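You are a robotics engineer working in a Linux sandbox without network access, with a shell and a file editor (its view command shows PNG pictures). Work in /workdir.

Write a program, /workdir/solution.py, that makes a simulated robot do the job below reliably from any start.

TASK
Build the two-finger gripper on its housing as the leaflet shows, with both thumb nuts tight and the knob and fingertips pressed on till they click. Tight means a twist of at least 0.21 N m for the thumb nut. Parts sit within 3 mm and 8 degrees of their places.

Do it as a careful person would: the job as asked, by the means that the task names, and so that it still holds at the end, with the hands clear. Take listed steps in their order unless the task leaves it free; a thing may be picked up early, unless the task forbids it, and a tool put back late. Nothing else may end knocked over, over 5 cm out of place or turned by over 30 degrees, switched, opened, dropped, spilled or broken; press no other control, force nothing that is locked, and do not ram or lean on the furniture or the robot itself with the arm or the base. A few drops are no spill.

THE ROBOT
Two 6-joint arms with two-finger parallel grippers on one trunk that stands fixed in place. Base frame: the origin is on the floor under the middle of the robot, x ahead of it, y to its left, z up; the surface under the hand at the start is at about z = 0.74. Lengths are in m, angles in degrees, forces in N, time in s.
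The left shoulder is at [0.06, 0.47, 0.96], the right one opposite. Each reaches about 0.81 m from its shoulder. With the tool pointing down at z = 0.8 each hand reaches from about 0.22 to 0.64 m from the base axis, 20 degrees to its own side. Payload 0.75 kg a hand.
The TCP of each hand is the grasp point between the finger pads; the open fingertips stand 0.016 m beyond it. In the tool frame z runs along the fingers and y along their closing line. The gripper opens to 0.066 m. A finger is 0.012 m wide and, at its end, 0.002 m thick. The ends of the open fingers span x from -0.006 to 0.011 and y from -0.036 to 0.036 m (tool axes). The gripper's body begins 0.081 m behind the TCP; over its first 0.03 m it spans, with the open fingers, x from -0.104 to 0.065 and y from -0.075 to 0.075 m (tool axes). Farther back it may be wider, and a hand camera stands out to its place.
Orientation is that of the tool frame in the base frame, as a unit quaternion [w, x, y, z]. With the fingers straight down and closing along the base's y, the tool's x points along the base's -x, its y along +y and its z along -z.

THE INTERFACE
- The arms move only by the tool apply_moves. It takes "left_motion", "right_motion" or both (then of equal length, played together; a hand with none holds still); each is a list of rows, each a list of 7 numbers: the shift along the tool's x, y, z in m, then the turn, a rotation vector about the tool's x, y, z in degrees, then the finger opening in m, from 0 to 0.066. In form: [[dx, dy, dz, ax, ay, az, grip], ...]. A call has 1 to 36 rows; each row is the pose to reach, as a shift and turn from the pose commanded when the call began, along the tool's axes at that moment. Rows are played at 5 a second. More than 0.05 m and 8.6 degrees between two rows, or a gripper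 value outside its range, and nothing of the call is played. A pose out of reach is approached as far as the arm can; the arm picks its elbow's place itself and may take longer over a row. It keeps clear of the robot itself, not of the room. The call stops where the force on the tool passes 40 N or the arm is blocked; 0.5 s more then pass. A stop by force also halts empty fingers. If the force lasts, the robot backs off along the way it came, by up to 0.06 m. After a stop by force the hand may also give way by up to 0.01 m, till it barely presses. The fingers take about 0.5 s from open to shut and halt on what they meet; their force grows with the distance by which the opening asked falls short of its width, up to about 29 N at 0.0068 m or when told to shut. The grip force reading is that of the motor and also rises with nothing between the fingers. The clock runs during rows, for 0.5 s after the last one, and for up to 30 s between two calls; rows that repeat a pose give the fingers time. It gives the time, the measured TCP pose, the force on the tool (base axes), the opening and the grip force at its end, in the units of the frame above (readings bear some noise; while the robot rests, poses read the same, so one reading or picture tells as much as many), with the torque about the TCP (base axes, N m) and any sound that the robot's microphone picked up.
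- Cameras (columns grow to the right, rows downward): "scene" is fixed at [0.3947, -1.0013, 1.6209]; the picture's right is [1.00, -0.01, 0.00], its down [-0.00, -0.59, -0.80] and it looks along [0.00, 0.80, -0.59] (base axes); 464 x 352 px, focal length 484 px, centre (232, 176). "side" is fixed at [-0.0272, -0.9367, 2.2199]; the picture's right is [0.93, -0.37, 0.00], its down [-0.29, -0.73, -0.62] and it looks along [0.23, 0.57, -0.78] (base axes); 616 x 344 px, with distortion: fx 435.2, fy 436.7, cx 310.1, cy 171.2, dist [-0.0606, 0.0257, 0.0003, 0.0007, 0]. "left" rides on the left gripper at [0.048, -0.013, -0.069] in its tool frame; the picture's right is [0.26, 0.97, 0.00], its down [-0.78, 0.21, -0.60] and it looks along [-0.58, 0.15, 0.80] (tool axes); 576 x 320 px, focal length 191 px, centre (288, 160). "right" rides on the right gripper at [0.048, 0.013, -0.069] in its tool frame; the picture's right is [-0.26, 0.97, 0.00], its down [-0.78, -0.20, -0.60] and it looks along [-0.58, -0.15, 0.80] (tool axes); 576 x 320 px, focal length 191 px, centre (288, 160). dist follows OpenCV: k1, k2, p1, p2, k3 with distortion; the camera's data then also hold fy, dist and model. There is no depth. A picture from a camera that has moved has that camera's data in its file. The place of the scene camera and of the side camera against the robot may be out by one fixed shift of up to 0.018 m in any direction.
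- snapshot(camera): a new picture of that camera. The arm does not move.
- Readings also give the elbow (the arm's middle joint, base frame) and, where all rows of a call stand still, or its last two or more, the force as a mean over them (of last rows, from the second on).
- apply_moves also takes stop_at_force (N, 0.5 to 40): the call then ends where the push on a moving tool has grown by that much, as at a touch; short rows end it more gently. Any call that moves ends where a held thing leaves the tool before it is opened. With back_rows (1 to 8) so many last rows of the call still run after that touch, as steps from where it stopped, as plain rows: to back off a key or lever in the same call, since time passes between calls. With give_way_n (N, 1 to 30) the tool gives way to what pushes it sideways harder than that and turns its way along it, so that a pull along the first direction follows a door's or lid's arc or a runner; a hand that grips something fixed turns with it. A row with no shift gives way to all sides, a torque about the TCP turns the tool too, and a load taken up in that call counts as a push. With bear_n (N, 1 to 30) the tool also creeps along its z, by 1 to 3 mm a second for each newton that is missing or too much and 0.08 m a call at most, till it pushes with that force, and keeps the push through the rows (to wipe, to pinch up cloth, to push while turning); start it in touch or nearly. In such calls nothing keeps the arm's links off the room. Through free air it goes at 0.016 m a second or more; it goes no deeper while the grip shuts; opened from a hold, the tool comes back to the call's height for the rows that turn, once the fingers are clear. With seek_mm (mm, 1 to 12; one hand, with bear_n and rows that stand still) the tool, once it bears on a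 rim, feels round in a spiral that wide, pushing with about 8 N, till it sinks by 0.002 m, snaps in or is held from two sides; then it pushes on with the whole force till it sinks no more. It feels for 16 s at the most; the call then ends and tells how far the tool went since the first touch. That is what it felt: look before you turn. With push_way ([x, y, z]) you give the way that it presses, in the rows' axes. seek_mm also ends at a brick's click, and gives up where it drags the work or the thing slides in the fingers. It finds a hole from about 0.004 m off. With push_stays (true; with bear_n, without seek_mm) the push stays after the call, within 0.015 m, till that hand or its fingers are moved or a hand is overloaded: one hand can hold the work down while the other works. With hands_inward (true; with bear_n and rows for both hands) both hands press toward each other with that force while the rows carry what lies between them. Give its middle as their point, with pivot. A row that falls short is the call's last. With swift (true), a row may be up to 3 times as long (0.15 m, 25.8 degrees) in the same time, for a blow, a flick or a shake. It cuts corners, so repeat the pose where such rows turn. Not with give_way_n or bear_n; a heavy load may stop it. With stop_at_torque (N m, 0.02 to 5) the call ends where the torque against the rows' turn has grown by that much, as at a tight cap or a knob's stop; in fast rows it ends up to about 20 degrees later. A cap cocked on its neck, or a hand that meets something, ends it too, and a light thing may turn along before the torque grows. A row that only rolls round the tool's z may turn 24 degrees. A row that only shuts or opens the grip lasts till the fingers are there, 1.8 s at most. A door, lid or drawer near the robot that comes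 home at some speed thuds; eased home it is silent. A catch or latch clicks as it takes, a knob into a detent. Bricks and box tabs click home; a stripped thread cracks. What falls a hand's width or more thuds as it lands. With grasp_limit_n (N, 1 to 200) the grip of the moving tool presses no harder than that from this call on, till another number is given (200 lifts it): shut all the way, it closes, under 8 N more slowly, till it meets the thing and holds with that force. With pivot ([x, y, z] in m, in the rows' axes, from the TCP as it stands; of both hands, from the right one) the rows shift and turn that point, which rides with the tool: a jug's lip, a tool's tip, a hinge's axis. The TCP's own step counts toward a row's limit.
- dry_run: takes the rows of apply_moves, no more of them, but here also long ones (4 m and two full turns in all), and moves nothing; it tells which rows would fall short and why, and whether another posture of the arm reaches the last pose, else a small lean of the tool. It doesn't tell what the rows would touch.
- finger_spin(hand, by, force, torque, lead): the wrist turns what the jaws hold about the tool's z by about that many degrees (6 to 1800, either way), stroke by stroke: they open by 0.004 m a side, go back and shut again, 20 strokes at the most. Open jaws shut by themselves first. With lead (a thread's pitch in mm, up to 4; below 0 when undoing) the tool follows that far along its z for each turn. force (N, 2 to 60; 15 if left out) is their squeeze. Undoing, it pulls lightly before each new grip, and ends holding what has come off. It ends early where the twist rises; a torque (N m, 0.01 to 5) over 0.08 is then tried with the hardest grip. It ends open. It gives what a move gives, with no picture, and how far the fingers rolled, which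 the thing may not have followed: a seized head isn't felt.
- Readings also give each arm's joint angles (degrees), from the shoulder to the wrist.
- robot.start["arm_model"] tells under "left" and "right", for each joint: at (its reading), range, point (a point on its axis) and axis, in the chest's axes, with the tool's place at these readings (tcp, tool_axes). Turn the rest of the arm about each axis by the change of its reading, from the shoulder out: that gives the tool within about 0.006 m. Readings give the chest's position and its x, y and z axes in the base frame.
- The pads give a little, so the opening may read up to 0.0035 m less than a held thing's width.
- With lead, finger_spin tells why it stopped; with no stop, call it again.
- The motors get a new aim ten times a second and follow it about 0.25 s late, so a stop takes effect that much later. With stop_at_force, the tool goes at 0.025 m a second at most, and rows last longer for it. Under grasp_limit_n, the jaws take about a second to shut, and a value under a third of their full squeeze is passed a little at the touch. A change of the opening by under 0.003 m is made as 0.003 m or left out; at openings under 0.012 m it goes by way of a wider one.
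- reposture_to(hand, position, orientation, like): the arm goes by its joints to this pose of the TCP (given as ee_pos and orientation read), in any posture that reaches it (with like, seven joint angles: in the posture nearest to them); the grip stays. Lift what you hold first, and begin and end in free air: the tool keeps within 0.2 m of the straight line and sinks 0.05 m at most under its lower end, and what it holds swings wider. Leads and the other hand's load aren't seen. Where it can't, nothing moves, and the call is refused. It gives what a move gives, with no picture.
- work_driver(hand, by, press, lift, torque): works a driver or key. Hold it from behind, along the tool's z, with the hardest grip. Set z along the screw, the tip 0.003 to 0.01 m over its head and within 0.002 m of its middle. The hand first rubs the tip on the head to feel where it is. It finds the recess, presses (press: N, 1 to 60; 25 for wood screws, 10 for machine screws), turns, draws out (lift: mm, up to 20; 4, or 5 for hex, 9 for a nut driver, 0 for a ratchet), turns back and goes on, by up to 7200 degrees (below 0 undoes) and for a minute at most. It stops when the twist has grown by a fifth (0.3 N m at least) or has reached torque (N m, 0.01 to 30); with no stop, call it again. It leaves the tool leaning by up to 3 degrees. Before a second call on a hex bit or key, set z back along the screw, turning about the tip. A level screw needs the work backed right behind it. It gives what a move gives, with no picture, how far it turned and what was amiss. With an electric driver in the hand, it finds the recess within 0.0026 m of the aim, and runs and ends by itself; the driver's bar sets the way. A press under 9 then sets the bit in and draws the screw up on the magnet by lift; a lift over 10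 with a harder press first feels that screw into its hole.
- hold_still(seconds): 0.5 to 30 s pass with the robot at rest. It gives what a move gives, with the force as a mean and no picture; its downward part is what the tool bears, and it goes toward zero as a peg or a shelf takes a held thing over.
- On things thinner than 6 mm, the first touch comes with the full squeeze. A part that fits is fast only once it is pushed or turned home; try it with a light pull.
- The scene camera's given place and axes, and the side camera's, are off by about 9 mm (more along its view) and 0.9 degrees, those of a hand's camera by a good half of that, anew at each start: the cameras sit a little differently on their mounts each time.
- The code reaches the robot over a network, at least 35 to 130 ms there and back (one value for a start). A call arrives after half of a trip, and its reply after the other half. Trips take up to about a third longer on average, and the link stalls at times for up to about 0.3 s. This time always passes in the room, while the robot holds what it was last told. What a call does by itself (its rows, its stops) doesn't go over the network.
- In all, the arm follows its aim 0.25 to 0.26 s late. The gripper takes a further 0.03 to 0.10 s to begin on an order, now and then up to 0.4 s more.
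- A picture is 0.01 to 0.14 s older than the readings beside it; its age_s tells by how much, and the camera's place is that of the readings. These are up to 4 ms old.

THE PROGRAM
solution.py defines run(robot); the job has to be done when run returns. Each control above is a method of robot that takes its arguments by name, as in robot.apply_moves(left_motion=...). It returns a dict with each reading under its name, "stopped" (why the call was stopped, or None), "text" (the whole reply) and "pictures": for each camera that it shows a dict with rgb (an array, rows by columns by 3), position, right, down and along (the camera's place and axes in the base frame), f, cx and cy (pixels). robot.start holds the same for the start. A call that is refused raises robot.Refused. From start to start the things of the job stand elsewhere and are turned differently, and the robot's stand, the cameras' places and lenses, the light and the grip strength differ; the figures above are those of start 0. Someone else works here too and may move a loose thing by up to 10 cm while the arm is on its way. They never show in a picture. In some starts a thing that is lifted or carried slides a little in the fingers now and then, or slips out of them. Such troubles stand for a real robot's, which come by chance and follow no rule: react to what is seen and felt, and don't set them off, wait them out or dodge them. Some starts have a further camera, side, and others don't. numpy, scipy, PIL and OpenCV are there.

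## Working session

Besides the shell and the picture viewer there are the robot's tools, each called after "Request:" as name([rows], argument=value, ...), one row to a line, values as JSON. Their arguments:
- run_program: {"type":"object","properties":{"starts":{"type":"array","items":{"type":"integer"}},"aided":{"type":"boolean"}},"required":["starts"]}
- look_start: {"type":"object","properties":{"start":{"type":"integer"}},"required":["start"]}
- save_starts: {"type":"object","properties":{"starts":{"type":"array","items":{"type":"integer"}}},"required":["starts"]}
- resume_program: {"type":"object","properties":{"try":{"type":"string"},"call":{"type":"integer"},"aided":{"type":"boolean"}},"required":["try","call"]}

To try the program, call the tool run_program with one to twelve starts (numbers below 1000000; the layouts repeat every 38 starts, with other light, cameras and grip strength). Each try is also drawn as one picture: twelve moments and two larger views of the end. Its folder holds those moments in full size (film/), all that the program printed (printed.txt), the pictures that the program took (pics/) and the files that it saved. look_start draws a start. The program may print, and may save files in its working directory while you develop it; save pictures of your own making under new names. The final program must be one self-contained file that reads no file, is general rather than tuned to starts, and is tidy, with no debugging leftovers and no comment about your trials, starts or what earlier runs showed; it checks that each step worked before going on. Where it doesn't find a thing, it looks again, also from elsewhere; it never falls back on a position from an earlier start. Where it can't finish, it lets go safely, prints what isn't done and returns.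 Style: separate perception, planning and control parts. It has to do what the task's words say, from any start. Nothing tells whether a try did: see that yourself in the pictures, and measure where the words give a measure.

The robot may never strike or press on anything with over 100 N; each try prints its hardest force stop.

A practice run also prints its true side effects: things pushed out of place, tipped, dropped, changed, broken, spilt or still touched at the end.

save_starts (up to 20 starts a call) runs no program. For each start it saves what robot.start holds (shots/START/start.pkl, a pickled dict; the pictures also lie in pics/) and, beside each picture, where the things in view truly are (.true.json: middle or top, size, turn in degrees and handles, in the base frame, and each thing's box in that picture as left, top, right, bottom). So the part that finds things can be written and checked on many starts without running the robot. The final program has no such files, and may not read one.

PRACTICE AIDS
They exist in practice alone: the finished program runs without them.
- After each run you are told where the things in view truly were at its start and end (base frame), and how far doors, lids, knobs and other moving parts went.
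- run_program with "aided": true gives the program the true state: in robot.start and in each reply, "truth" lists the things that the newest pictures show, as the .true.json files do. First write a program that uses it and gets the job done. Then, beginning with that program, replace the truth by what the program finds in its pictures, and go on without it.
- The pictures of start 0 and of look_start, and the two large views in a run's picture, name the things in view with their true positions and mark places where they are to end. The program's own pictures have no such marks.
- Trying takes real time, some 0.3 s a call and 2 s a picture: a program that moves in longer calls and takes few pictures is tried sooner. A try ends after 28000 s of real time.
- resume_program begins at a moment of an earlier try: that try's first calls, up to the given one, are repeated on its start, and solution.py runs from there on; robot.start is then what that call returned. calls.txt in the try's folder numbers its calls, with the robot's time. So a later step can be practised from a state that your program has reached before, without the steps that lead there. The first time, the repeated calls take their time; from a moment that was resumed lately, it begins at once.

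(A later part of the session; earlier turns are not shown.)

Request:
run_program(starts=[6,7,12,16,17,18,19,20,21,22,23,24])

```text
start 6: the program ran to its end; ended at 2008 s after 1243 calls; force stops 0; side effects: none; picture: runs/030_start6/film.png
truly, at the start (base frame, m): gripper housing middle [0.454, 0.13, 0.792], turned -85.0 degrees; motor middle [0.313, 0.387, 0.772], turned 123.0 degrees; driver board middle [0.448, 0.519, 0.756], turned 148.0 degrees; capacitor middle [0.343, 0.323, 0.756], turned 168.0 degrees; rack guide middle [0.43, 0.337, 0.755], turned -111.0 degrees; gripper cover middle [0.569, 0.383, 0.744], turned 74.0 degrees; pinion middle [0.547, -0.156, 0.76], turned 158.0 degrees; guide bush middle [0.551, 0.064, 0.748], turned 93.0 degrees; dowel pin middle [0.285, -0.017, 0.753], turned -32.0 degrees; toothed rack middle [0.434, -0.088, 0.76], turned 81.0 degrees; thick washer middle [0.304, 0.093, 0.766], turned -88.0 degrees; gripper finger middle [0.638, 0.061, 0.772], turned 13.0 degrees; dowel pin middle [0.36, 0.13, 0.753], turned 11.0 degrees; toothed rack middle [0.544, -0.305, 0.76], turned 108.0 degrees; thick washer middle [0.306, 0.047, 0.766], turned -88.0 degrees; gripper finger middle [0.525, -0.084, 0.772], turned -13.0 degrees
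truly, at the end (base frame, m): gripper housing middle [0.454, 0.13, 0.792], turned -86.0 degrees; motor middle [0.454, 0.13, 0.799], turned 83.0 degrees; driver board middle [0.451, 0.16, 0.79], turned 94.0 degrees; capacitor middle [0.456, 0.101, 0.79], turned 128.0 degrees; rack guide middle [0.454, 0.13, 0.809], turned 94.0 degrees; gripper cover middle [0.453, 0.13, 0.828], turned -86.0 degrees; guide bush middle [0.454, 0.13, 0.833], turned 82.0 degrees; toothed rack middle [0.447, 0.129, 0.831], turned 94.0 degrees; thick washer middle [0.459, 0.067, 0.834], turned -71.0 degrees; gripper finger middle [0.638, 0.061, 0.772], turned 13.0 degrees; toothed rack middle [0.462, 0.13, 0.831], turned -86.0 degrees; thick washer middle [0.449, 0.193, 0.834], turned -70.0 degrees; gripper finger middle [0.456, 0.104, 0.866], turned -86.0 degrees; pinion knob middle [0.454, 0.13, 0.85], turned 121.0 degrees; thumb nut middle [0.459, 0.067, 0.848], turned -20.0 degrees; fingertip middle [0.344, -0.092, 0.751], turned -89.0 degrees
FAILED at 17 TimeoutError('watchdog')

start 7: the program ran to its end; ended at 467 s after 322 calls; force stops 0; side effects: none; picture: runs/030_start7/film.png
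truly, at the start (base frame, m): gripper housing middle [0.499, -0.081, 0.792], turned -88.0 degrees; motor middle [0.356, -0.151, 0.772], turned -147.0 degrees; driver board middle [0.545, 0.36, 0.756], turned 18.0 degrees; capacitor middle [0.658, 0.105, 0.756], turned 99.0 degrees; rack guide middle [0.355, 0.227, 0.755], turned -96.0 degrees; gripper cover middle [0.526, 0.206, 0.744], turned -179.0 degrees; pinion middle [0.548, -0.242, 0.76], turned 91.0 degrees; guide bush middle [0.466, -0.221, 0.748], turned 33.0 degrees; dowel pin middle [0.455, 0.333, 0.753], turned 169.0 degrees; toothed rack middle [0.489, 0.077, 0.76], turned 112.0 degrees; thick washer middle [0.359, -0.03, 0.766], turned -88.0 degrees; gripper finger middle [0.633, -0.132, 0.772], turned 3.0 degrees; dowel pin middle [0.558, 0.075, 0.753], turned -154.0 degrees; toothed rack middle [0.438, -0.353, 0.76], turned -133.0 degrees; thick washer middle [0.361, -0.076, 0.766], turned -88.0 degrees; gripper finger middle [0.442, -0.278, 0.772], turned -179.0 degrees
truly, at the end (base frame, m): gripper housing middle [0.499, -0.081, 0.792], turned -88.0 degrees; motor middle [0.499, -0.081, 0.799], turned -144.0 degrees; driver board middle [0.498, -0.05, 0.79], turned 91.0 degrees; capacitor middle [0.5, -0.111, 0.79], turned 95.0 degrees; rack guide middle [0.355, 0.227, 0.755], turned -96.0 degrees; gripper cover middle [0.526, 0.206, 0.744], turned -179.0 degrees; pinion middle [0.548, -0.242, 0.76], turned 91.0 degrees; guide bush middle [0.466, -0.221, 0.748], turned 33.0 degrees; dowel pin middle [0.482, -0.132, 0.794], turned 37.0 degrees; toothed rack middle [0.489, 0.077, 0.76], turned 112.0 degrees; thick washer middle [0.359, -0.03, 0.766], turned -88.0 degrees; gripper finger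 middle [0.633, -0.132, 0.772], turned 3.0 degrees; dowel pin middle [0.515, -0.031, 0.794], turned -168.0 degrees; toothed rack middle [0.438, -0.353, 0.76], turned -133.0 degrees; thick washer middle [0.361, -0.076, 0.766], turned -88.0 degrees; gripper finger middle [0.442, -0.278, 0.772], turned -179.0 degrees
FAILED at 5 Setback("the rack guide can't be reached")

start 12: the program ran to its end; ended at 1477 s after 1178 calls; force stops 0; side effects: none; picture: runs/030_start12/film.png
truly, at the start (base frame, m): gripper housing middle [0.458, -0.099, 0.792], turned 64.0 degrees; motor middle [0.588, -0.03, 0.772], turned 111.0 degrees; driver board middle [0.439, 0.039, 0.756], turned 69.0 degrees; capacitor middle [0.322, 0.075, 0.756], turned -132.0 degrees; rack guide middle [0.412, 0.287, 0.755], turned 68.0 degrees; gripper cover middle [0.581, 0.13, 0.744], turned -94.0 degrees; pinion middle [0.313, -0.198, 0.76], turned -68.0 degrees; guide bush middle [0.341, -0.337, 0.748], turned -150.0 degrees; dowel pin middle [0.382, 0.1, 0.753], turned 4.0 degrees; toothed rack middle [0.34, -0.422, 0.76], turned -79.0 degrees; thick washer middle [0.31, -0.069, 0.766], turned -90.0 degrees; gripper finger middle [0.581, -0.358, 0.772], turned -96.0 degrees; dowel pin middle [0.446, 0.093, 0.753], turned -34.0 degrees; toothed rack middle [0.412, -0.306, 0.76], turned -28.0 degrees; thick washer middle [0.31, -0.115, 0.766], turned -90.0 degrees; gripper finger middle [0.254, -0.112, 0.772], turned -106.0 degrees
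truly, at the end (base frame, m): gripper housing middle [0.458, -0.098, 0.792], turned 64.0 degrees; motor middle [0.458, -0.099, 0.799], turned 4.0 degrees; driver board middle [0.445, -0.126, 0.79], turned 64.0 degrees; capacitor middle [0.471, -0.072, 0.79], turned -135.0 degrees; rack guide middle [0.458, -0.099, 0.809], turned 64.0 degrees; gripper cover middle [0.458, -0.098, 0.828], turned -116.0 degrees; pinion middle [0.458, -0.099, 0.831], turned -65.0 degrees; guide bush middle [0.459, -0.099, 0.833], turned -126.0 degrees; dowel pin middle [0.496, -0.062, 0.794], turned 21.0 degrees; toothed rack middle [0.465, -0.103, 0.831], turned -116.0 degrees; thick washer middle [0.486, -0.042, 0.834], turned -116.0 degrees; gripper finger middle [0.468, -0.077, 0.866], turned 64.0 degrees; dowel pin middle [0.42, -0.135, 0.794], turned 105.0 degrees; toothed rack middle [0.451, -0.096, 0.831], turned 64.0 degrees; thick washer middle [0.43, -0.155, 0.834], turned -96.0 degrees; gripper finger middle [0.447, -0.122, 0.866], turned -117.0 degrees

start 16: the program ran to its end; ended at 1418 s after 1149 calls; force stops 0; side effects: none; picture: runs/030_start16/film.png
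truly, at the start (base frame, m): gripper housing middle [0.456, 0.032, 0.792], turned 1.0 degrees; motor middle [0.52, 0.451, 0.772], turned -147.0 degrees; driver board middle [0.4, 0.366, 0.756], turned -97.0 degrees; capacitor middle [0.31, 0.28, 0.756], turned 45.0 degrees; rack guide middle [0.392, 0.208, 0.755], turned -95.0 degrees; gripper cover middle [0.501, 0.29, 0.744], turned 82.0 degrees; pinion middle [0.455, -0.323, 0.76], turned 154.0 degrees; guide bush middle [0.46, -0.078, 0.748], turned 26.0 degrees; dowel pin middle [0.328, 0.106, 0.753], turned -137.0 degrees; toothed rack middle [0.331, -0.191, 0.76], turned 150.0 degrees; thick washer middle [0.268, 0.039, 0.766], turned -96.0 degrees; gripper finger middle [0.345, -0.059, 0.772], turned -81.0 degrees; dowel pin middle [0.615, 0.09, 0.753], turned 147.0 degrees; toothed rack middle [0.537, -0.336, 0.76], turned -73.0 degrees; thick washer middle [0.263, -0.007, 0.766], turned -96.0 degrees; gripper finger middle [0.319, -0.349, 0.772], turned 45.0 degrees
truly, at the end (base frame, m): gripper housing middle [0.457, 0.044, 0.792], turned 9.0 degrees; motor middle [0.458, 0.044, 0.799], turned -164.0 degrees; driver board middle [0.427, 0.039, 0.79], turned 8.0 degrees; capacitor middle [0.487, 0.048, 0.79], turned -36.0 degrees; rack guide middle [0.458, 0.043, 0.809], turned 9.0 degrees; gripper cover middle [0.457, 0.043, 0.828], turned -171.0 degrees; pinion middle [0.457, 0.043, 0.831], turned 138.0 degrees; guide bush middle [0.458, 0.043, 0.833], turned -16.0 degrees; dowel pin middle [0.509, 0.033, 0.794], turned -142.0 degrees; toothed rack middle [0.458, 0.036, 0.831], turned -171.0 degrees; thick washer middle [0.395, 0.034, 0.834], turned -112.0 degrees; gripper finger middle [0.481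, 0.048, 0.866], turned 9.0 degrees; dowel pin middle [0.405, 0.054, 0.794], turned 86.0 degrees; toothed rack middle [0.456, 0.051, 0.831], turned 9.0 degrees; thick washer middle [0.52, 0.053, 0.834], turned -22.0 degrees; gripper finger middle [0.432, 0.039, 0.866], turned -171.0 degrees

start 17: the program ran to its end; ended at 1306 s after 1021 calls; force stops 0; side effects: none; picture: runs/030_start17/film.png
truly, at the start (base frame, m): gripper housing middle [0.45, 0.15, 0.792], turned -90.0 degrees; motor middle [0.248, 0.262, 0.772], turned 73.0 degrees; driver board middle [0.248, 0.154, 0.756], turned 21.0 degrees; capacitor middle [0.384, 0.56, 0.756], turned -119.0 degrees; rack guide middle [0.592, 0.289, 0.755], turned 82.0 degrees; gripper cover middle [0.326, 0.393, 0.744], turned -122.0 degrees; pinion middle [0.452, -0.182, 0.76], turned -63.0 degrees; guide bush middle [0.529, -0.166, 0.748], turned 162.0 degrees; dowel pin middle [0.524, 0.302, 0.753], turned 43.0 degrees; toothed rack middle [0.328, -0.175, 0.76], turned 110.0 degrees; thick washer middle [0.31, 0.131, 0.766], turned -90.0 degrees; gripper finger middle [0.363, 0.084, 0.772], turned 98.0 degrees; dowel pin middle [0.484, 0.31, 0.753], turned -113.0 degrees; toothed rack middle [0.573, 0.137, 0.76], turned -81.0 degrees; thick washer middle [0.31, 0.085, 0.766], turned -90.0 degrees; gripper finger middle [0.464, -0.115, 0.772], turned -156.0 degrees
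truly, at the end (base frame, m): gripper housing middle [0.45, 0.15, 0.792], turned -90.0 degrees; motor middle [0.45, 0.15, 0.799], turned 58.0 degrees; driver board middle [0.45, 0.181, 0.79], turned 90.0 degrees; capacitor middle [0.45, 0.12, 0.79], turned 158.0 degrees; rack guide middle [0.45, 0.15, 0.809], turned 90.0 degrees; gripper cover middle [0.45, 0.15, 0.828], turned 90.0 degrees; pinion middle [0.45, 0.15, 0.831], turned -40.0 degrees; guide bush middle [0.449, 0.15, 0.833], turned -165.0 degrees; toothed rack middle [0.442, 0.15, 0.831], turned 90.0 degrees; thick washer middle [0.45, 0.213, 0.834], turned -75.0 degrees; gripper finger middle [0.45, 0.123, 0.866], turned -89.0 degrees; toothed rack middle [0.457, 0.149, 0.831], turned -89.0 degrees; thick washer middle [0.45, 0.087, 0.834], turned -76.0 degrees; gripper finger middle [0.45, 0.175, 0.866], turned 90.0 degrees; pinion knob middle [0.45, 0.15, 0.85], turned -164.0 degrees; thumb nut middle [0.45, 0.213, 0.848], turned -81.0 degrees

start 18: the program ran to its end; ended at 1399 s after 1091 calls; force stops 0; side effects: none; picture: runs/030_start18/film.png
truly, at the start (base frame, m): gripper housing middle [0.404, 0.033, 0.792], turned -90.0 degrees; motor middle [0.216, 0.237, 0.772], turned -1.0 degrees; driver board middle [0.29, 0.352, 0.756], turned -89.0 degrees; capacitor middle [0.249, 0.314, 0.756], turned -83.0 degrees; rack guide middle [0.398, 0.228, 0.755], turned 142.0 degrees; gripper cover middle [0.575, 0.352, 0.744], turned 102.0 degrees; pinion middle [0.315, 0.095, 0.76], turned -101.0 degrees; guide bush middle [0.346, -0.334, 0.748], turned 170.0 degrees; dowel pin middle [0.256, -0.1, 0.753], turned 31.0 degrees; toothed rack middle [0.446, -0.141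, 0.76], turned 93.0 degrees; thick washer middle [0.258, 0.008, 0.766], turned -90.0 degrees; gripper finger middle [0.279, 0.177, 0.772], turned -28.0 degrees; dowel pin middle [0.402, -0.12, 0.753], turned 25.0 degrees; toothed rack middle [0.251, -0.224, 0.76], turned -90.0 degrees; thick washer middle [0.258, -0.038, 0.766], turned -90.0 degrees; gripper finger middle [0.541, 0.013, 0.772], turned -115.0 degrees
truly, at the end (base frame, m): gripper housing middle [0.404, 0.033, 0.792], turned -90.0 degrees; motor middle [0.404, 0.033, 0.799], turned -64.0 degrees; driver board middle [0.404, 0.064, 0.79], turned -90.0 degrees; capacitor middle [0.404, 0.003, 0.79], turned 12.0 degrees; rack guide middle [0.404, 0.033, 0.809], turned 90.0 degrees; gripper cover middle [0.403, 0.033, 0.828], turned 90.0 degrees; pinion middle [0.404, 0.033, 0.831], turned -121.0 degrees; guide bush middle [0.404, 0.033, 0.833], turned -74.0 degrees; dowel pin middle [0.422, 0.083, 0.794], turned -134.0 degrees; toothed rack middle [0.411, 0.032, 0.831], turned -90.0 degrees; thick washer middle [0.404, -0.03, 0.834], turned -121.0 degrees; gripper finger middle [0.403, 0.007, 0.866], turned -90.0 degrees; dowel pin middle [0.386, -0.017, 0.794], turned 116.0 degrees; toothed rack middle [0.396, 0.034, 0.831], turned 90.0 degrees; thick washer middle [0.404, 0.096, 0.834], turned -60.0 degrees; gripper finger middle [0.404, 0.059, 0.866], turned 90.0 degrees

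start 19: the program ran to its end; ended at 1622 s after 1208 calls; force stops 0; side effects: none; picture: runs/030_start19/film.png
truly, at the start (base frame, m): gripper housing middle [0.463, 0.096, 0.792], turned -88.0 degrees; motor middle [0.343, 0.505, 0.772], turned 132.0 degrees; driver board middle [0.456, 0.296, 0.756], turned 34.0 degrees; capacitor middle [0.398, 0.254, 0.756], turned 166.0 degrees; rack guide middle [0.598, 0.25, 0.755], turned 104.0 degrees; gripper cover middle [0.6, 0.446, 0.744], turned -147.0 degrees; pinion middle [0.617, 0.061, 0.76], turned 50.0 degrees; guide bush middle [0.416, -0.212, 0.748], turned -176.0 degrees; dowel pin middle [0.295, -0.087, 0.753], turned 11.0 degrees; toothed rack middle [0.515, -0.071, 0.76], turned 76.0 degrees; thick washer middle [0.325, 0.084, 0.766], turned -106.0 degrees; gripper finger middle [0.555, 0.064, 0.772], turned -76.0 degrees; dowel pin middle [0.419, 0.361, 0.753], turned -143.0 degrees; toothed rack middle [0.319, -0.146, 0.76], turned -157.0 degrees; thick washer middle [0.312, 0.039, 0.766], turned -106.0 degrees; gripper finger middle [0.444, -0.083, 0.772], turned 3.0 degrees
truly, at the end (base frame, m): gripper housing middle [0.462, 0.096, 0.792], turned -89.0 degrees; motor middle [0.462, 0.096, 0.799], turned 57.0 degrees; driver board middle [0.461, 0.127, 0.79], turned -89.0 degrees; capacitor middle [0.463, 0.066, 0.79], turned 151.0 degrees; rack guide middle [0.462, 0.096, 0.809], turned 92.0 degrees; gripper cover middle [0.462, 0.096, 0.828], turned 91.0 degrees; pinion middle [0.462, 0.096, 0.831], turned 66.0 degrees; guide bush middle [0.462, 0.096, 0.833], turned -134.0 degrees; toothed rack middle [0.454, 0.096, 0.831], turned 92.0 degrees; thick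 washer middle [0.46, 0.159, 0.834], turned -88.0 degrees; gripper finger middle [0.461, 0.121, 0.866], turned 92.0 degrees; dowel pin middle [0.446, 0.045, 0.794], turned -126.0 degrees; toothed rack middle [0.469, 0.096, 0.831], turned -88.0 degrees; thick washer middle [0.464, 0.033, 0.834], turned -89.0 degrees; gripper finger middle [0.463, 0.071, 0.866], turned -88.0 degrees; pinion knob middle [0.462, 0.096, 0.85], turned 175.0 degrees

start 20: the program ran to its end; ended at 1192 s after 902 calls; force stops 0; side effects: none; picture: runs/030_start20/film.png
truly, at the start (base frame, m): gripper housing middle [0.4, 0.05, 0.792], turned -90.0 degrees; motor middle [0.529, 0.123, 0.772], turned -33.0 degrees; driver board middle [0.264, 0.238, 0.756], turned 34.0 degrees; capacitor middle [0.203, 0.2, 0.756], turned 28.0 degrees; rack guide middle [0.393, 0.462, 0.755], turned -146.0 degrees; gripper cover middle [0.461, 0.258, 0.744], turned 69.0 degrees; pinion middle [0.543, 0.042, 0.76], turned 88.0 degrees; guide bush middle [0.389, -0.218, 0.748], turned -154.0 degrees; dowel pin middle [0.305, 0.021, 0.753], turned 118.0 degrees; toothed rack middle [0.546, -0.24, 0.76], turned 96.0 degrees; thick washer middle [0.221, 0.05, 0.766], turned -109.0 degrees; gripper finger middle [0.294, -0.09, 0.772], turned -91.0 degrees; dowel pin middle [0.442, -0.115, 0.753], turned 4.0 degrees; toothed rack middle [0.484, -0.308, 0.76], turned 101.0 degrees; thick washer middle [0.206, 0.006, 0.766], turned -109.0 degrees; gripper finger middle [0.356, -0.123, 0.772], turned 47.0 degrees
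truly, at the end (base frame, m): gripper housing middle [0.4, 0.05, 0.792], turned -90.0 degrees; motor middle [0.4, 0.05, 0.799], turned -64.0 degrees; rack guide middle [0.4, 0.05, 0.809], turned 90.0 degrees; gripper cover middle [0.399, 0.05, 0.828], turned 90.0 degrees; pinion middle [0.399, 0.05, 0.831], turned 84.0 degrees; guide bush middle [0.4, 0.05, 0.833], turned -78.0 degrees; dowel pin middle [0.382, 0.0, 0.794], turned 132.0 degrees; toothed rack middle [0.392, 0.051, 0.831], turned 90.0 degrees; thick washer middle [0.4, -0.013, 0.834], turned 105.0 degrees; gripper finger middle [0.4, 0.023, 0.866], turned -90.0 degrees; dowel pin middle [0.418, 0.1, 0.794], turned 65.0 degrees; toothed rack middle [0.407, 0.048, 0.831], turned -90.0 degrees; thick washer middle [0.399, 0.113, 0.834], turned -165.0 degrees; gripper finger middle [0.4, 0.075, 0.866], turned 90.0 degrees; pinion knob middle [0.399, 0.05, 0.85], turned -98.0 degrees; thumb nut middle [0.4, -0.013, 0.848], turned 158.0 degrees

start 21: the program ran to its end; ended at 1644 s after 1208 calls; force stops 0; side effects: none; picture: runs/030_start21/film.png
truly, at the start (base frame, m): gripper housing middle [0.531, 0.081, 0.792], turned 122.0 degrees; motor middle [0.293, 0.445, 0.772], turned 171.0 degrees; driver board middle [0.561, 0.27, 0.756], turned -134.0 degrees; capacitor middle [0.362, 0.271, 0.756], turned -154.0 degrees; rack guide middle [0.43, 0.31, 0.755], turned -87.0 degrees; gripper cover middle [0.55, 0.442, 0.744], turned -103.0 degrees; pinion middle [0.513, -0.124, 0.76], turned -19.0 degrees; guide bush middle [0.419, -0.212, 0.748], turned 130.0 degrees; dowel pin middle [0.522, 0.325, 0.753], turned -28.0 degrees; toothed rack middle [0.337, -0.122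, 0.76], turned 65.0 degrees; thick washer middle [0.283, 0.095, 0.766], turned -86.0 degrees; gripper finger middle [0.563, -0.269, 0.772], turned 19.0 degrees; dowel pin middle [0.498, 0.216, 0.753], turned 154.0 degrees; toothed rack middle [0.493, -0.218, 0.76], turned 95.0 degrees; thick washer middle [0.286, 0.049, 0.766], turned -86.0 degrees; gripper finger middle [0.404, -0.015, 0.772], turned 50.0 degrees
truly, at the end (base frame, m): gripper housing middle [0.524, 0.08, 0.792], turned 118.0 degrees; motor middle [0.524, 0.079, 0.799], turned 33.0 degrees; driver board middle [0.539, 0.053, 0.79], turned 118.0 degrees; capacitor middle [0.51, 0.106, 0.79], turned -126.0 degrees; rack guide middle [0.524, 0.08, 0.809], turned -62.0 degrees; gripper cover middle [0.524, 0.08, 0.828], turned 118.0 degrees; pinion middle [0.524, 0.079, 0.831], turned 39.0 degrees; guide bush middle [0.524, 0.08, 0.833], turned -155.0 degrees; dowel pin middle [0.532, 0.028, 0.794], turned 14.0 degrees; toothed rack middle [0.517, 0.076, 0.831], turned 119.0 degrees; thick washer middle [0.494, 0.135, 0.834], turned -47.0 degrees; gripper finger middle [0.536, 0.057, 0.866], turned -62.0 degrees; dowel pin middle [0.517, 0.132, 0.794], turned -174.0 degrees; toothed rack middle [0.531, 0.082, 0.831], turned -61.0 degrees; thick washer middle [0.554, 0.025, 0.834], turned 13.0 degrees; gripper finger middle [0.511, 0.102, 0.866], turned 118.0 degrees

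start 22: the program ran to its end; ended at 1450 s after 1064 calls; force stops 0; side effects: none; picture: runs/030_start22/film.png
truly, at the start (base frame, m): gripper housing middle [0.443, 0.109, 0.792], turned -95.0 degrees; motor middle [0.327, 0.267, 0.772], turned 134.0 degrees; driver board middle [0.243, 0.11, 0.756], turned -167.0 degrees; capacitor middle [0.692, 0.364, 0.756], turned -67.0 degrees; rack guide middle [0.43, 0.321, 0.755], turned -112.0 degrees; gripper cover middle [0.582, 0.177, 0.744], turned 80.0 degrees; pinion middle [0.361, -0.136, 0.76], turned 100.0 degrees; guide bush middle [0.441, -0.31, 0.748], turned -179.0 degrees; dowel pin middle [0.36, 0.026, 0.753], turned -88.0 degrees; toothed rack middle [0.287, -0.289, 0.76], turned 152.0 degrees; thick washer middle [0.299, 0.081, 0.766], turned -96.0 degrees; gripper finger middle [0.517, -0.213, 0.772], turned -22.0 degrees; dowel pin middle [0.461, -0.257, 0.753], turned 142.0 degrees; toothed rack middle [0.451, -0.12, 0.76], turned -36.0 degrees; thick washer middle [0.293, 0.036, 0.766], turned -96.0 degrees; gripper finger middle [0.402, -0.24, 0.772], turned 34.0 degrees
truly, at the end (base frame, m): gripper housing middle [0.442, 0.109, 0.792], turned -95.0 degrees; motor middle [0.442, 0.11, 0.799], turned 114.0 degrees; driver board middle [0.445, 0.14, 0.79], turned -95.0 degrees; capacitor middle [0.44, 0.08, 0.79], turned -84.0 degrees; rack guide middle [0.442, 0.109, 0.809], turned -95.0 degrees; gripper cover middle [0.443, 0.109, 0.828], turned 85.0 degrees; pinion middle [0.442, 0.109, 0.831], turned 141.0 degrees; guide bush middle [0.443, 0.11, 0.833], turned -138.0 degrees; dowel pin middle [0.42, 0.061, 0.794], turned -92.0 degrees; toothed rack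 middle [0.434, 0.108, 0.831], turned 85.0 degrees; thick washer middle [0.447, 0.172, 0.834], turned -80.0 degrees; gripper finger middle [0.44, 0.086, 0.866], turned -96.0 degrees; dowel pin middle [0.464, 0.157, 0.794], turned 152.0 degrees; toothed rack middle [0.45, 0.11, 0.831], turned -96.0 degrees; thick washer middle [0.437, 0.046, 0.834], turned -80.0 degrees; gripper finger middle [0.444, 0.132, 0.866], turned 85.0 degrees

start 23: the program ran to its end; ended at 1230 s after 890 calls; force stops 0; side effects: none; picture: runs/030_start23/film.png
truly, at the start (base frame, m): gripper housing middle [0.413, 0.051, 0.792], turned 82.0 degrees; motor middle [0.254, 0.362, 0.772], turned -145.0 degrees; driver board middle [0.289, 0.257, 0.756], turned -12.0 degrees; capacitor middle [0.355, 0.45, 0.756], turned 2.0 degrees; rack guide middle [0.431, 0.271, 0.755], turned 155.0 degrees; gripper cover middle [0.576, 0.223, 0.744], turned 88.0 degrees; pinion middle [0.537, -0.251, 0.76], turned -52.0 degrees; guide bush middle [0.522, -0.071, 0.748], turned -153.0 degrees; dowel pin middle [0.569, 0.066, 0.753], turned -47.0 degrees; toothed rack middle [0.397, -0.172, 0.76], turned -67.0 degrees; thick washer middle [0.293, 0.025, 0.766], turned -101.0 degrees; gripper finger middle [0.521, 0.081, 0.772], turned -43.0 degrees; toothed rack middle [0.317, -0.13, 0.76], turned 106.0 degrees; thick washer middle [0.283, -0.02, 0.766], turned -101.0 degrees; gripper finger middle [0.585, -0.14, 0.772], turned 41.0 degrees; pinion knob middle [0.35, -0.242, 0.746], turned 74.0 degrees
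truly, at the end (base frame, m): gripper housing middle [0.412, 0.051, 0.792], turned 83.0 degrees; motor middle [0.411, 0.051, 0.799], turned 177.0 degrees; driver board middle [0.408, 0.02, 0.79], turned -97.0 degrees; rack guide middle [0.412, 0.051, 0.809], turned 82.0 degrees; gripper cover middle [0.411, 0.051, 0.828], turned 83.0 degrees; pinion middle [0.411, 0.051, 0.831], turned -45.0 degrees; guide bush middle [0.411, 0.051, 0.833], turned -129.0 degrees; thick washer middle [0.42, 0.113, 0.834], turned -67.0 degrees; gripper finger middle [0.409, 0.028, 0.866], turned -98.0 degrees; toothed rack middle [0.404, 0.052, 0.831], turned 82.0 degrees; thick washer middle [0.404, -0.011, 0.834], turned -112.0 degrees; gripper finger middle [0.415, 0.075, 0.866], turned 82.0 degrees; pinion knob middle [0.411, 0.051, 0.85], turned -7.0 degrees; thumb nut middle [0.404, -0.011, 0.848], turned 158.0 degrees; fingertip middle [0.41, 0.035, 0.897], turned -97.0 degrees; thumb nut middle [0.42, 0.114, 0.848], turned -151.0 degrees

start 24: the program ran to its end; ended at 1500 s after 1166 calls; force stops 0; side effects: none; picture: runs/030_start24/film.png
truly, at the start (base frame, m): gripper housing middle [0.454, -0.043, 0.792], turned -87.0 degrees; motor middle [0.602, -0.009, 0.772], turned -6.0 degrees; driver board middle [0.354, -0.024, 0.756], turned -2.0 degrees; capacitor middle [0.427, 0.266, 0.756], turned 0.0 degrees; rack guide middle [0.577, 0.312, 0.755], turned -108.0 degrees; gripper cover middle [0.385, 0.138, 0.744], turned 163.0 degrees; pinion middle [0.446, -0.294, 0.76], turned -48.0 degrees; guide bush middle [0.304, -0.223, 0.748], turned 12.0 degrees; dowel pin middle [0.546, -0.168, 0.753], turned -94.0 degrees; toothed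 rack middle [0.398, -0.405, 0.76], turned 32.0 degrees; thick washer middle [0.302, -0.089, 0.766], turned -88.0 degrees; gripper finger middle [0.234, -0.1, 0.772], turned 98.0 degrees; dowel pin middle [0.306, 0.046, 0.753], turned -153.0 degrees; toothed rack middle [0.528, -0.24, 0.76], turned 94.0 degrees; thick washer middle [0.304, -0.135, 0.766], turned -88.0 degrees; gripper finger middle [0.347, -0.204, 0.772], turned -91.0 degrees
truly, at the end (base frame, m): gripper housing middle [0.454, -0.042, 0.792], turned -87.0 degrees; motor middle [0.454, -0.043, 0.799], turned 122.0 degrees; driver board middle [0.452, -0.011, 0.79], turned 93.0 degrees; capacitor middle [0.456, -0.072, 0.79], turned -46.0 degrees; rack guide middle [0.454, -0.042, 0.809], turned -87.0 degrees; gripper cover middle [0.454, -0.042, 0.828], turned -87.0 degrees; pinion middle [0.454, -0.043, 0.831], turned -37.0 degrees; guide bush middle [0.454, -0.043, 0.833], turned 88.0 degrees; dowel pin middle [0.439, -0.093, 0.794], turned -150.0 degrees; toothed rack middle [0.462, -0.044, 0.831], turned -87.0 degrees; thick washer middle [0.458, -0.105, 0.834], turned -102.0 degrees; gripper finger middle [0.452, -0.019, 0.866], turned 93.0 degrees; dowel pin middle [0.469, 0.008, 0.794], turned -139.0 degrees; toothed rack middle [0.446, -0.044, 0.831], turned 93.0 degrees; thick washer middle [0.45, 0.02, 0.834], turned -42.0 degrees; gripper finger middle [0.456, -0.069, 0.866], turned -87.0 degrees
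```

```bash
cd /workdir; python3 dev/sum.py 030 '!,SLID,LEFT,THUD,seek,q' | cut -c1-900
```

```text
== 030_start6 ['END 17 real 4301 s, cpu 909 s']
  1 capacitor L0 cant 0 0 seek
  9 cover L0 cant 0 0 seek
== 030_start7 ['END 5 real 1415 s, cpu 189 s']
  1 MOVE capacitor L36 cant 0 0 capacitor R8 cant 0 0 seek
  4 dowel pin L29 cant 0 0 q-1.00
  5 !rack guide can't be reached
== 030_start12 ['END 20 real 3409 s, cpu 270 s']
  1 capacitor R15 cant 0 0 seek
  2 MOVE motor R29 cant 0 0 LEFT !motor slipped out of fingers motor R0 cant 0 0
  3 dowel pin R22 cant 0 0 seek
  4 MOVE dowel pin L0 cant 0 0 dowel pin R-8 cant 0 0 seek
  5 MOVE knob R22 cant 0 0 MOVE knob L0 cant 0 0 MOVE rack guide L0 cant 0 0 rack guide R15 cant 0 0 seek
  8 rack R0 cant 0 0 LEFT !rack slipped out of fingers rack R0 cant 0 0 D0.7
== 030_start16 ['END 20 real 3253 s, cpu 239 s']
  2 motor L8 cant 0 0 LEFT !motor slipped out of fingers motor L8 cant 0 0
  4 dowel pin L29 cant 0 0 seek
  5 rack guide L15 cant 0 0 LEFT !rack guide slipped out of fi rack guide L15 cant 0 0 SLID(0.42>0.72 1.5,6.2,0)
  10 guide bush R22 cant 0 0 seek
  14 thumb nut L22 cant 0 0 D5.5 !housing is not where it was T0.33
== 030_start17 ['END 20 real 3099 s, cpu 245 s']
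  5 rack guide L0 cant 0 0 seek
  11 knob L0 cant 0 0 seek
  15 thumb nut L43 cant 0 0 D6.5 !hand was stopped on its way T0.31
  18 fingertip L15 cant 0 0 seek
== 030_start18 ['END 20 real 3248 s, cpu 283 s']
  1 capacitor L8 cant 0 0 seek
  11 knob R15 cant 0 0 seek D-2.0 q0.40 !knob did not click q0.42 !knob did not click
== 030_start19 ['END 20 real 3523 s, cpu 291 s']
  1 capacitor L8 cant 0 0 seek
  10 MOVE guide bush R0 cant 0 0 guide bush L8 cant 0 0 seek
  11 MOVE knob R0 cant 0 0 knob L8 cant 0 0 seek
== 030_start20 ['END 20 real 2920 s, cpu 229 s']
  15 thumb nut R29 cant 0 0 !housing is not where it was D6.2 T0.32
== 030_start21 ['END 20 real 3351 s, cpu 237 s']
  3 dowel pin L8 cant 0 0 seek
  4 dowel pin L29 cant 0 0 seek
  5 rack guide L15 cant 0 0 seek
  9 cover L15 cant 0 0 seek
== 030_start22 ['END 20 real 3181 s, cpu 297 s']
  1 capacitor L22 cant 0 0 !capacitor is not where it wa capacitor L43 cant 0 0
  5 rack guide L0 cant 0 0 seek
  11 knob L8 cant 0 0 seek
== 030_start23 ['END 20 real 2965 s, cpu 275 s']
  0 driver board L0 cant 0 0 seek
  2 motor L0 cant 0 0 seek SLID(0.58>0.72 0.3,-0.4,7) D15.7 seek
  3 dowel pin L15 cant 0 0 seek
  10 guide bush R22 cant 0 0 seek
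  14 thumb nut R36 cant 0 0 !housing is not where it was D6.4 T0.34
  18 fingertip R22 cant 0 0 seek
== 030_start24 ['END 20 real 3294 s, cpu 271 s']
  1 capacitor L29 cant 0 0 seek D13.6 SLID(0.60>0.72 1.0,2.6,18) !capacitor has shifted too fa MOVE capacitor L0 cant 0 0 capacitor R8 cant 0 0
  2 MOVE motor R43 cant 0 0 motor R8 cant 0 0 LEFT !motor slipped out of fingers motor R8 cant 0 0 seek D8.5 SLID(0.48>0.72 0.5,-0.7,6)
  5 rack guide L29 cant 0 0 !rack guide is not where it w MOVE rack guide L0 cant 0 0 rack guide R15 cant 0 0
  17 finger R8 cant 0 0 SLID(0.26>0.42 3.0,19.0,-14) !finger has shifted too far i SLID(0.42>0.57 1.4,-3.1,15) finger R15 cant 0 0 D0.2
  18 fingertip R22 cant 0 0 seek
```

```bash
cd /workdir; cat src/g_planning.py src/g_planning2.py
```

```text
# ======================================================================================
# Planning: room for the hand
# ======================================================================================

REACH = 0.601
BODY_MARGIN = 7 * MM


def hand_points(opening):
    """Points on the hand in the tool's frame, and the margin that each needs."""
    jaw = JAW_POINTS + [0, opening / 2, 0]
    points = np.vstack([jaw, jaw * [1, -1, 1], BODY_POINTS])
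    return points, np.r_[np.tile(np.clip(-0.06 * jaw[:, 2], 0, 1), 2), np.full(len(BODY_POINTS), BODY_MARGIN)]


class Obstacles:
    """The table and the solids that stand on it, for telling how near the hand comes to them."""

    def __init__(self, bodies):
        self.bodies, self.solids = bodies, []
        for shape, T in bodies:
            for solid in shape.solids:
                if solid.radius > 7.5 * MM:
                    corners, normals = carry(T, solid.corners), solid.normals @ T[:3, :3].T
                    self.solids.append((corners.min(0), corners.max(0), normals, solid.offsets + normals @ T[:3, 3]))

    def level_distance(self, places):
        """How far places on the table lie from the box round the nearest body."""
        distance = np.full(places.shape[:-1], np.inf)
        for shape, T in self.bodies:
            box = cv2.boxPoints(cv2.minAreaRect(carry(T, shape.corners)[:, :2].astype(np.float32)))
            sides = unit(box[[1, 3]] - box[0])
            beyond = np.abs((places - box.mean(0)) @ sides.T) - np.linalg.norm(box[[1, 3]] - box[0], axis=1) / 2
            distance = np.minimum(distance, np.linalg.norm(np.maximum(beyond, 0), axis=-1))
        return distance

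    def clearance(self, poses, points, margins=0.0, enough=0.02):
        """The least gap, up to enough, that points on the tool leave in any of the tool's poses."""
        poses = np.reshape(poses, (-1, 4, 4))
        X = (points @ poses[:, :3, :3].transpose(0, 2, 1) + poses[:, None, :3, 3]).reshape(-1, 3)
        margins = np.tile(margins * np.ones(len(points)), len(poses))
        gap, slack = min(enough, (X[:, 2] - margins).min() - TABLE), enough + margins.max()
        order = np.argsort(X[:, 2])
        X, margins = X[order], margins[order]
        low, high = X.min(0), X.max(0)
        for first, last, normals, offsets in self.solids:
            if (first - slack > high).any() or (last + slack < low).any():
                continue
            below = X[:np.searchsorted(X[:, 2], last[2] + slack)]
            near = np.flatnonzero(((below > first - slack) & (below < last + slack)).all(1))
            if len(near):
                gap = min(gap, ((X[near] @ normals.T - offsets).max(1) - margins[near]).min())
        return gap


def reachable(side, T, spare=0.0):
    q = backward(side, T)
    return (wrist_distance(side, T) < REACH - spare) & ((q > JOINT_LOW) & (q < JOINT_HIGH)).all(-1)


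def drawn_in(side, T, height, pull):
    """T lifted to at least that height and drawn toward the shoulder by pull, or more where reach demands it."""
    T = raised(T, max(height - T[2, 3], 0))
    wrist = T[:3, 3] - HAND_LENGTH * T[:3, 2] - SHOULDERS[side]
    out = np.hypot(*wrist[:2])
    wanted = max(min(out - pull, np.sqrt(max((REACH - 0.008) ** 2 - wrist[2] ** 2, 0))), min(out, 0.22))
    return frame(np.r_[wrist[:2] * (wanted / out - 1), 0]) @ T


def joint_steps(side, start, end, fast):
    """Postures evenly between two, each step short enough for one row."""
    poses = forward(side, np.linspace(start, end, 13))
    shift = np.linalg.norm(np.diff(poses[:, :3, 3], axis=0), axis=1).max() * 12
    angle = np.degrees(np.arccos(np.clip(((poses[1:, :3, :3] * poses[:-1, :3, :3]).sum((1, 2)) - 1) / 2, -1, 1))).max() * 12
    count = int(max(shift / 0.04, angle / (18 if fast else 7))) + 1
    return list(np.linspace(start, end, count + 1)[1:])


def plan_route(side, start, goal, obstacles, points, margins):
    """Postures from one tool pose to another, over whatever stands between. None if there is no way."""
    ends = backward(side, np.array([start, goal]))
    need = min(12 * MM, obstacles.clearance([start, goal], points, margins) - 2 * MM)
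    for height, pull in ((0, 0), (0.87, 0), (0.91, 0), (0.95, 0), (0.95, 0.06), (1.0, 0.06), (1.0, 0.14), (1.06, 0.2)):
        stops = [ends[0]] + [backward(side, drawn_in(side, T, height, pull)) for T in (start, goal) if height] + [ends[1]]
        legs = [joint_steps(side, a, b, False) if np.abs(a - b).max() > 0.2 else [] for a, b in zip(stops, stops[1:])]
        across = legs[len(legs) // 2][1:-1]
        if not any(legs):
            return [ends[1]]
        if obstacles.clearance(forward(side, sum(legs, [])), points, margins) >= need and (
                not across or obstacles.clearance(forward(side, across), points, margins) >= 18 * MM):
            return [q for a, b in zip(stops, stops[1:]) if np.abs(a - b).max() > 0.2 for q in joint_steps(side, a, b, True)]
    return None


# ======================================================================================
# Planning: how to hold a part
# ======================================================================================

LEANS = (0, 8, -8, 15, -15, 22, -22, 29, -29, 36, -36, 43, -43)
CANTS = (0, 5, -5, 10, -10, 15, -15)
SKEWS = (0, 10, -10, 20, -20)
YAWS = range(0, 360, 15)
HOVER = 30 * MM


class Hold:
    """A tool pose in a part's frame, the fingers closing across one of its grips.

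    With cant they don't close level, and with skew not square to the faces. Such holds reach farther but are less exact.
    """

    def __init__(self, grip, heading, lean, depth, cant=0, skew=0):
        self.lean, self.cant, self.skew, self.width = lean, cant, skew, grip.width * MM
        R = axis_turn(2, heading + skew) @ axis_turn(0, cant) @ leaning(0, lean)
        along, side, askew = np.radians(np.abs([lean, cant, skew]))
        drop = (JAW_TIP * MM - PAD[2]) * np.cos(along) + 4.8 * MM * np.sin(along) + self.width / 2 * np.sin(side)
        self.local = frame(np.array([grip.x, grip.y, grip.top - depth]) * MM + drop * UP - R @ PAD, R)
        self.squared = frame(self.local[:3, 3], leaning(heading, lean))
        self.span = self.width / np.cos(askew) + (14 * np.tan(askew) + 0.7 * depth * np.tan(side)) * MM
        self.exact = not (cant or skew or grip.in_hole)
        self.cost = (grip.cost + (lean / 12) ** 2 + max(-lean, 0) / 10 + (cant / 6) ** 2 + (skew / 8) ** 2
                     + 0.4 * (grip.depths[0] - depth) + (not self.exact))
        self.possible = (self.span < 0.0605 and (not cant or depth - grip.width * np.sin(side) > 3.3)
                         and not (grip.in_hole and (skew or abs(lean) > 25)))

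    def opening(self, gap):
        return min(self.span + 2 * gap, FULL_OPENING)


@functools.cache
def holds_of(kind, exact):
    """The exact holds of a kind of part, or all of them, the best first."""
    cants, skews = ((0,), (0,)) if exact or kind.period < 90 else (CANTS, SKEWS)
    holds = [Hold(grip, heading, lean, depth, cant, skew) for grip in kind.grips for depth in grip.depths
             for heading in (grip.headings if kind.period > 180 else grip.headings[:1])
             for lean in LEANS for cant in cants for skew in skews]
    return sorted([hold for hold in holds if hold.possible and (hold.exact or not exact)], key=lambda hold: hold.cost)


def alike(kind, T):
    """The poses that can't be told from T."""
    step = kind.period or 15
    return np.array([T @ about_z(a) for a in np.arange(0, 359, step)])


def posture_cost(side, tools, rise):
    """How awkward tool poses are, with room to rise above them; infinite where they can't be reached."""
    cost = np.zeros(len(tools))
    for T in (tools, raised(tools, rise)):
        q = backward(side, T)
        limit = np.minimum(q - JOINT_LOW, JOINT_HIGH - q)[:, [0, 1, 3, 4, 5]].min(1)
        spare = REACH - wrist_distance(side, T)
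        now = (6 * np.clip(1 - spare / 0.05, 0, 1) ** 3 + 3 * np.clip(1 - limit / 20, 0, 1) ** 2 + 4 * np.maximum(3.5 - limit, 0)
               + (q[:, 3] / 60) ** 2 + (q[:, 5] / 150) ** 2)
        cost = np.maximum(cost, np.where((spare > 0) & (limit > 0.5) & (q[:, 2] < JOINT_HIGH[2] - 5), now, np.inf))
    return cost


def best_stance(side, hold, poses, obstacles, gap, rise, bound=np.inf):
    """Of a part's alike poses, the one at which a hold is best taken or let go, and its cost."""
    tools = poses @ hold.local
    costs = posture_cost(side, tools, rise)
    points, margins = hand_points(hold.opening(gap))
    best = bound, None
    for k in np.argsort(costs):
        if costs[k] >= best[0]:
            break
        room = obstacles.clearance([raised(tools[k], h) for h in (0, 0.012, 0.03)], points, margins, 5 * MM)
        cost = costs[k] + 0.25 * (5 - room / MM) ** 2
        if room > 0.7 * MM and cost < best[0]:
            best = cost, poses[k]
    return best if best[1] is not None else (np.inf, None)


class Transfer:
    """One arm taking a part with one hold from one pose to another."""

    def __init__(self, cost, side, hold, start, goal):
        self.cost, self.side, self.hold, self.start, self.goal = cost, side, hold, start, goal


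def plan_transfer(kind, starts, goals, rise, obstacles, failed=()):
    """The best single transfer from any of the starts to any of the goals, or None. It shuns the likes of those that failed."""
    best, bound = None, np.inf
    for hold in holds_of(kind, True):
        for side in SHOULDERS:
            cost = hold.cost + 2 * sum((old.side, old.hold.lean) == (side, hold.lean) for old in failed)
            if posture_cost(side, goals @ hold.local, rise).min() + cost >= bound:
                continue
            take, start = best_stance(side, hold, starts, obstacles, 6 * MM, HOVER, bound - cost)
            if start is not None:
                put, goal = best_stance(side, hold, goals, obstacles, 2.5 * MM, rise, bound - cost - take)
                if goal is not None:
                    bound = cost + take + put
                    best = Transfer(bound, side, hold, start, goal)
    return best


def free_spots(kind, obstacles, table):
    """Poses for standing a part on the table, by place and yaw, and how crowded each is; infinite where there is no room."""
    pitch, low, high = 4 * MM, kind.shape.low / MM, kind.shape.high / MM
    grid = level_grid(0.1, 0.7, -0.56, 0.56, pitch)[..., :2]
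    room = np.minimum(obstacles.level_distance(grid), 4 * (grid[..., 0] - max(table[0] if table else 0.27, 0.2) - 0.012))
    poses = np.tile([about_z(yaw) for yaw in YAWS], (17 * 43, 1, 1, 1))
    poses[..., :3, 3] = level_grid(0.24, 0.56, -0.42, 0.42, 0.02).reshape(-1, 1, 3) + TABLE * UP
    foot = box_points(low[0], high[0], low[1], high[1], 0, 0, 12)[:, :2] * MM
    cells = np.round((foot @ poses[..., :2, :2].swapaxes(-1, -2) + poses[..., None, :2, 3] - grid[0, 0]) / pitch).astype(int)
    room = room[cells[..., 0], cells[..., 1]].min(-1)
    usable = (room > 12 * MM).any(1)
    return poses[usable], np.where(room > 12 * MM, 5 * np.clip(1 - room / 0.06, 0, 1) ** 2, np.inf)[usable]


def spot_costs(side, hold, spots):
    poses, crowding = spots
    return posture_cost(side, (poses @ hold.local).reshape(-1, 4, 4), HOVER).reshape(crowding.shape) + crowding


def plan_set_down(side, hold, spots, obstacles):
    """A roomy place, and a way round, for standing a held part on the table. None if there is none."""
    poses = spots[0].reshape(-1, 4, 4)
    costs = spot_costs(side, hold, spots).ravel() + 4 * np.linalg.norm(poses[:, :2, 3] - [0.4, 0], axis=1)
    for k in np.argsort(costs)[:1500:7]:
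        if np.isfinite(costs[k]) and best_stance(side, hold, raised(poses[k:k + 1], 4 * MM), obstacles, 6 * MM, HOVER)[1] is not None:
            return poses[k]
    return None


def best_holds(holds, poses, obstacles, gap, rise):
    """For each arm, the few holds that suit a part best at any of these poses, as transfers that go nowhere."""
    found, tools = [], (poses @ np.array([hold.local for hold in holds])[:, None]).reshape(-1, 4, 4)
    for side in SHOULDERS:
        least = posture_cost(side, tools, rise).reshape(len(holds), -1).min(1) + [hold.cost for hold in holds]
        options, bound = [], np.inf
        for k in np.argsort(least):
            if least[k] >= bound or len(options) == 8:
                break
            cost, pose = best_stance(side, holds[k], poses, obstacles, gap, rise, bound - holds[k].cost)
            if pose is not None:
                options.append(Transfer(cost + holds[k].cost, side, holds[k], pose, pose))
                bound = min(bound, options[-1].cost + 4)
        found += sorted(options, key=lambda o: o.cost + o.hold.cost)[:4]
    return sorted(found, key=lambda o: o.cost)


def ways_to_take(kind, pose, obstacles):
    return best_holds(holds_of(kind, False), alike(kind, pose), obstacles, 6 * MM, HOVER)


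def plan_removal(kind, pose, spots, obstacles):
    """A transfer of a part to a roomy place, or None."""
    for take in ways_to_take(kind, pose, obstacles):
        take.goal = plan_set_down(take.side, take.hold, spots, obstacles)
        if take.goal is not None:
            return take
    return None


def plan_staging(kind, pose, spots, goals, rise, obstacles):
    """Two transfers by way of a spot on the table, or None."""
    takes, puts = ways_to_take(kind, pose, obstacles), best_holds(holds_of(kind, True), goals, obstacles, 2.5 * MM, rise)
    turns = round(kind.period / 15) if kind.period > 90 else 1
    tables = {leg: spot_costs(leg.side, leg.hold, spots).reshape(len(spots[0]), -1, turns).min(1) + leg.cost + leg.hold.cost
              for leg in takes + puts}
    options = []
    for take in takes:
        for put in puts:
            total = tables[take] + tables[put]
            options += [(total[k].min(), take, put, spots[0][k, total[k].argmin()]) for k in np.argsort(total.min(1))[:40:3]]
    for _, take, put, spot in sorted([o for o in options if np.isfinite(o[0])], key=lambda o: o[0])[:150]:
        down, up = (best_stance(leg.side, leg.hold, alike(kind, spot), obstacles, 6 * MM, HOVER) for leg in (take, put))
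        if down[1] is not None and up[1] is not None:
            return (Transfer(take.cost + down[0], take.side, take.hold, take.start, down[1]),
                    Transfer(put.cost + up[0], put.side, put.hold, up[1], put.goal))
    return None


def hinders(body, kind, legs):
    """Whether a body stands in the way of these transfers."""
    obstacles = Obstacles([body])
    return any(obstacles.clearance([raised(pose @ leg.hold.local, h) for h in (0, 0.012, 0.03)],
                                   *hand_points(leg.hold.opening(6 * MM))) < 0.7 * MM
               for leg in legs for pose in (leg.start, leg.goal)
               ) or obstacles.level_distance(carry(legs[0].goal, kind.shape.points)[:, :2]).min() < 13 * MM


def plan_press(top, obstacles):
    """The arm, its tool pose and the point of its shut fingers for pressing straight down on a point. None if there is none."""
    options = []
    for lean in LEANS:
        point = np.array([3.7 + 4.8 * np.sign(lean), 0, JAW_TIP]) * MM
        tools = np.array([frame(top - R @ point, R) for R in (leaning(heading, lean) for heading in range(0, 360, 15))])
        for side in SHOULDERS:
            options += [(cost + (lean / 10) ** 2, side, T, point) for cost, T in zip(posture_cost(side, tools, HOVER), tools)]
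    for cost, side, T, point in sorted(options, key=lambda o: o[0]):
        if np.isfinite(cost) and obstacles.clearance(T, *hand_points(0)) > 3 * MM:
            return side, T, point
    return None
```

```bash
cd /workdir; grep -E "^(INSTALL|MOVE|SETBACK|CHECKPOINT|REFOUND)" runs/030_start6/log.txt | cut -c1-150 | head -70; sed -n '/CHECKPOINT 5/,$p' runs/030_start7/log.txt | cut -c1-200 | head -40
```

```text
CHECKPOINT 0 call 241
INSTALL driver board left lean 0 cant 0 0 w 0.04 cost 3.2 t 608
CHECKPOINT 1 call 277
INSTALL capacitor left lean 0 cant 0 0 w 0.016 cost 0.6 t 674
CHECKPOINT 2 call 301
INSTALL motor left lean 0 cant 0 0 w 0.032 cost 0.7 t 706
CHECKPOINT 3 call 339
INSTALL dowel pin left lean 0 cant 0 0 w 0.01 cost 0.2 t 746
CHECKPOINT 4 call 370
INSTALL dowel pin left lean -8 cant 0 0 w 0.01 cost 3.2 t 777
CHECKPOINT 5 call 404
MOVE guide bush left lean 15 cant 0 0 w 0.022 cost 5.2 t 811
INSTALL rack guide left lean 0 cant 0 0 w 0.056 cost 0.4 t 837
CHECKPOINT 6 call 471
MOVE pinion right lean 8 cant 0 0 w 0.012 cost 1.0 t 525
INSTALL pinion left lean 0 cant 0 0 w 0.012 cost 0.0 t 885
CHECKPOINT 7 call 527
MOVE rack right lean 0 cant 0 0 w 0.014 cost 0.6 t 912
INSTALL rack left lean 0 cant 0 0 w 0.014 cost 0.5 t 954
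CHECKPOINT 8 call 580
MOVE rack right lean 0 cant 0 0 w 0.014 cost 1.2 t 985
INSTALL rack left lean 0 cant 0 0 w 0.014 cost 1.3 t 1026
CHECKPOINT 9 call 635
INSTALL cover left lean 0 cant 0 0 w 0.056 cost 4.2 t 1094
CHECKPOINT 10 call 670
INSTALL guide bush left lean 8 cant 0 0 w 0.022 cost 2.3 t 1146
CHECKPOINT 11 call 707
MOVE knob right lean 8 cant 0 0 w 0.022 cost 1.8 t 1057
INSTALL knob left lean 8 cant 0 0 w 0.022 cost 1.1 t 1188
CHECKPOINT 12 call 767
INSTALL washer left lean 8 cant 0 0 w 0.023 cost 1.0 t 1255
CHECKPOINT 13 call 800
INSTALL washer left lean 0 cant 0 0 w 0.023 cost 0.3 t 1288
CHECKPOINT 14 call 826
INSTALL thumb nut left lean 8 cant 0 0 w 0.027 cost 0.7 t 1315
CHECKPOINT 15 call 938
MOVE thumb nut right lean 36 cant 0 0 w 0.027 cost 18.1 t 1218
INSTALL thumb nut left lean 0 cant 0 0 w 0.027 cost 0.3 t 1497
CHECKPOINT 16 call 1068
MOVE finger right lean 15 cant 0 0 w 0.02 cost 4.0 t 1791
INSTALL finger left lean 0 cant 0 0 w 0.02 cost 1.1 t 1894
CHECKPOINT 17 call 1192
CHECKPOINT 5 call 312
SETBACK the rack guide can't be reached
SETBACK the rack guide can't be reached
SETBACK the rack guide can't be reached
SETBACK the rack guide can't be reached
SETBACK the rack guide can't be reached
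SETBACK the rack guide can't be reached
SETBACK the rack guide can't be reached
SETBACK the rack guide can't be reached
SETBACK the rack guide can't be reached
Traceback (most recent call last):
  File "solution.py", line 2592, in run
    try: job.build()
         ~~~~~~~~~^^
  File "solution.py", line 2214, in build
    raise setback
  File "solution.py", line 2209, in build
    self.complete(seat)
    ~~~~~~~~~~~~~^^^^^^
  File "solution.py", line 2235, in complete
    self.fit(seat, *self.fetch(seat))
                    ~~~~~~~~~~^^^^^^
  File "solution.py", line 2283, in fetch
    part, self.plan, direct = (*early, False) if early else self.choose(seat, parts, rise)
                                                            ~~~~~~~~~~~^^^^^^^^^^^^^^^^^^^
  File "solution.py", line 2327, in choose
    raise Setback(f"the {kind.name} can't be reached")
<run_path>.Setback: the rack guide can't be reached

END 5 real 1415 s, cpu 189 s
```

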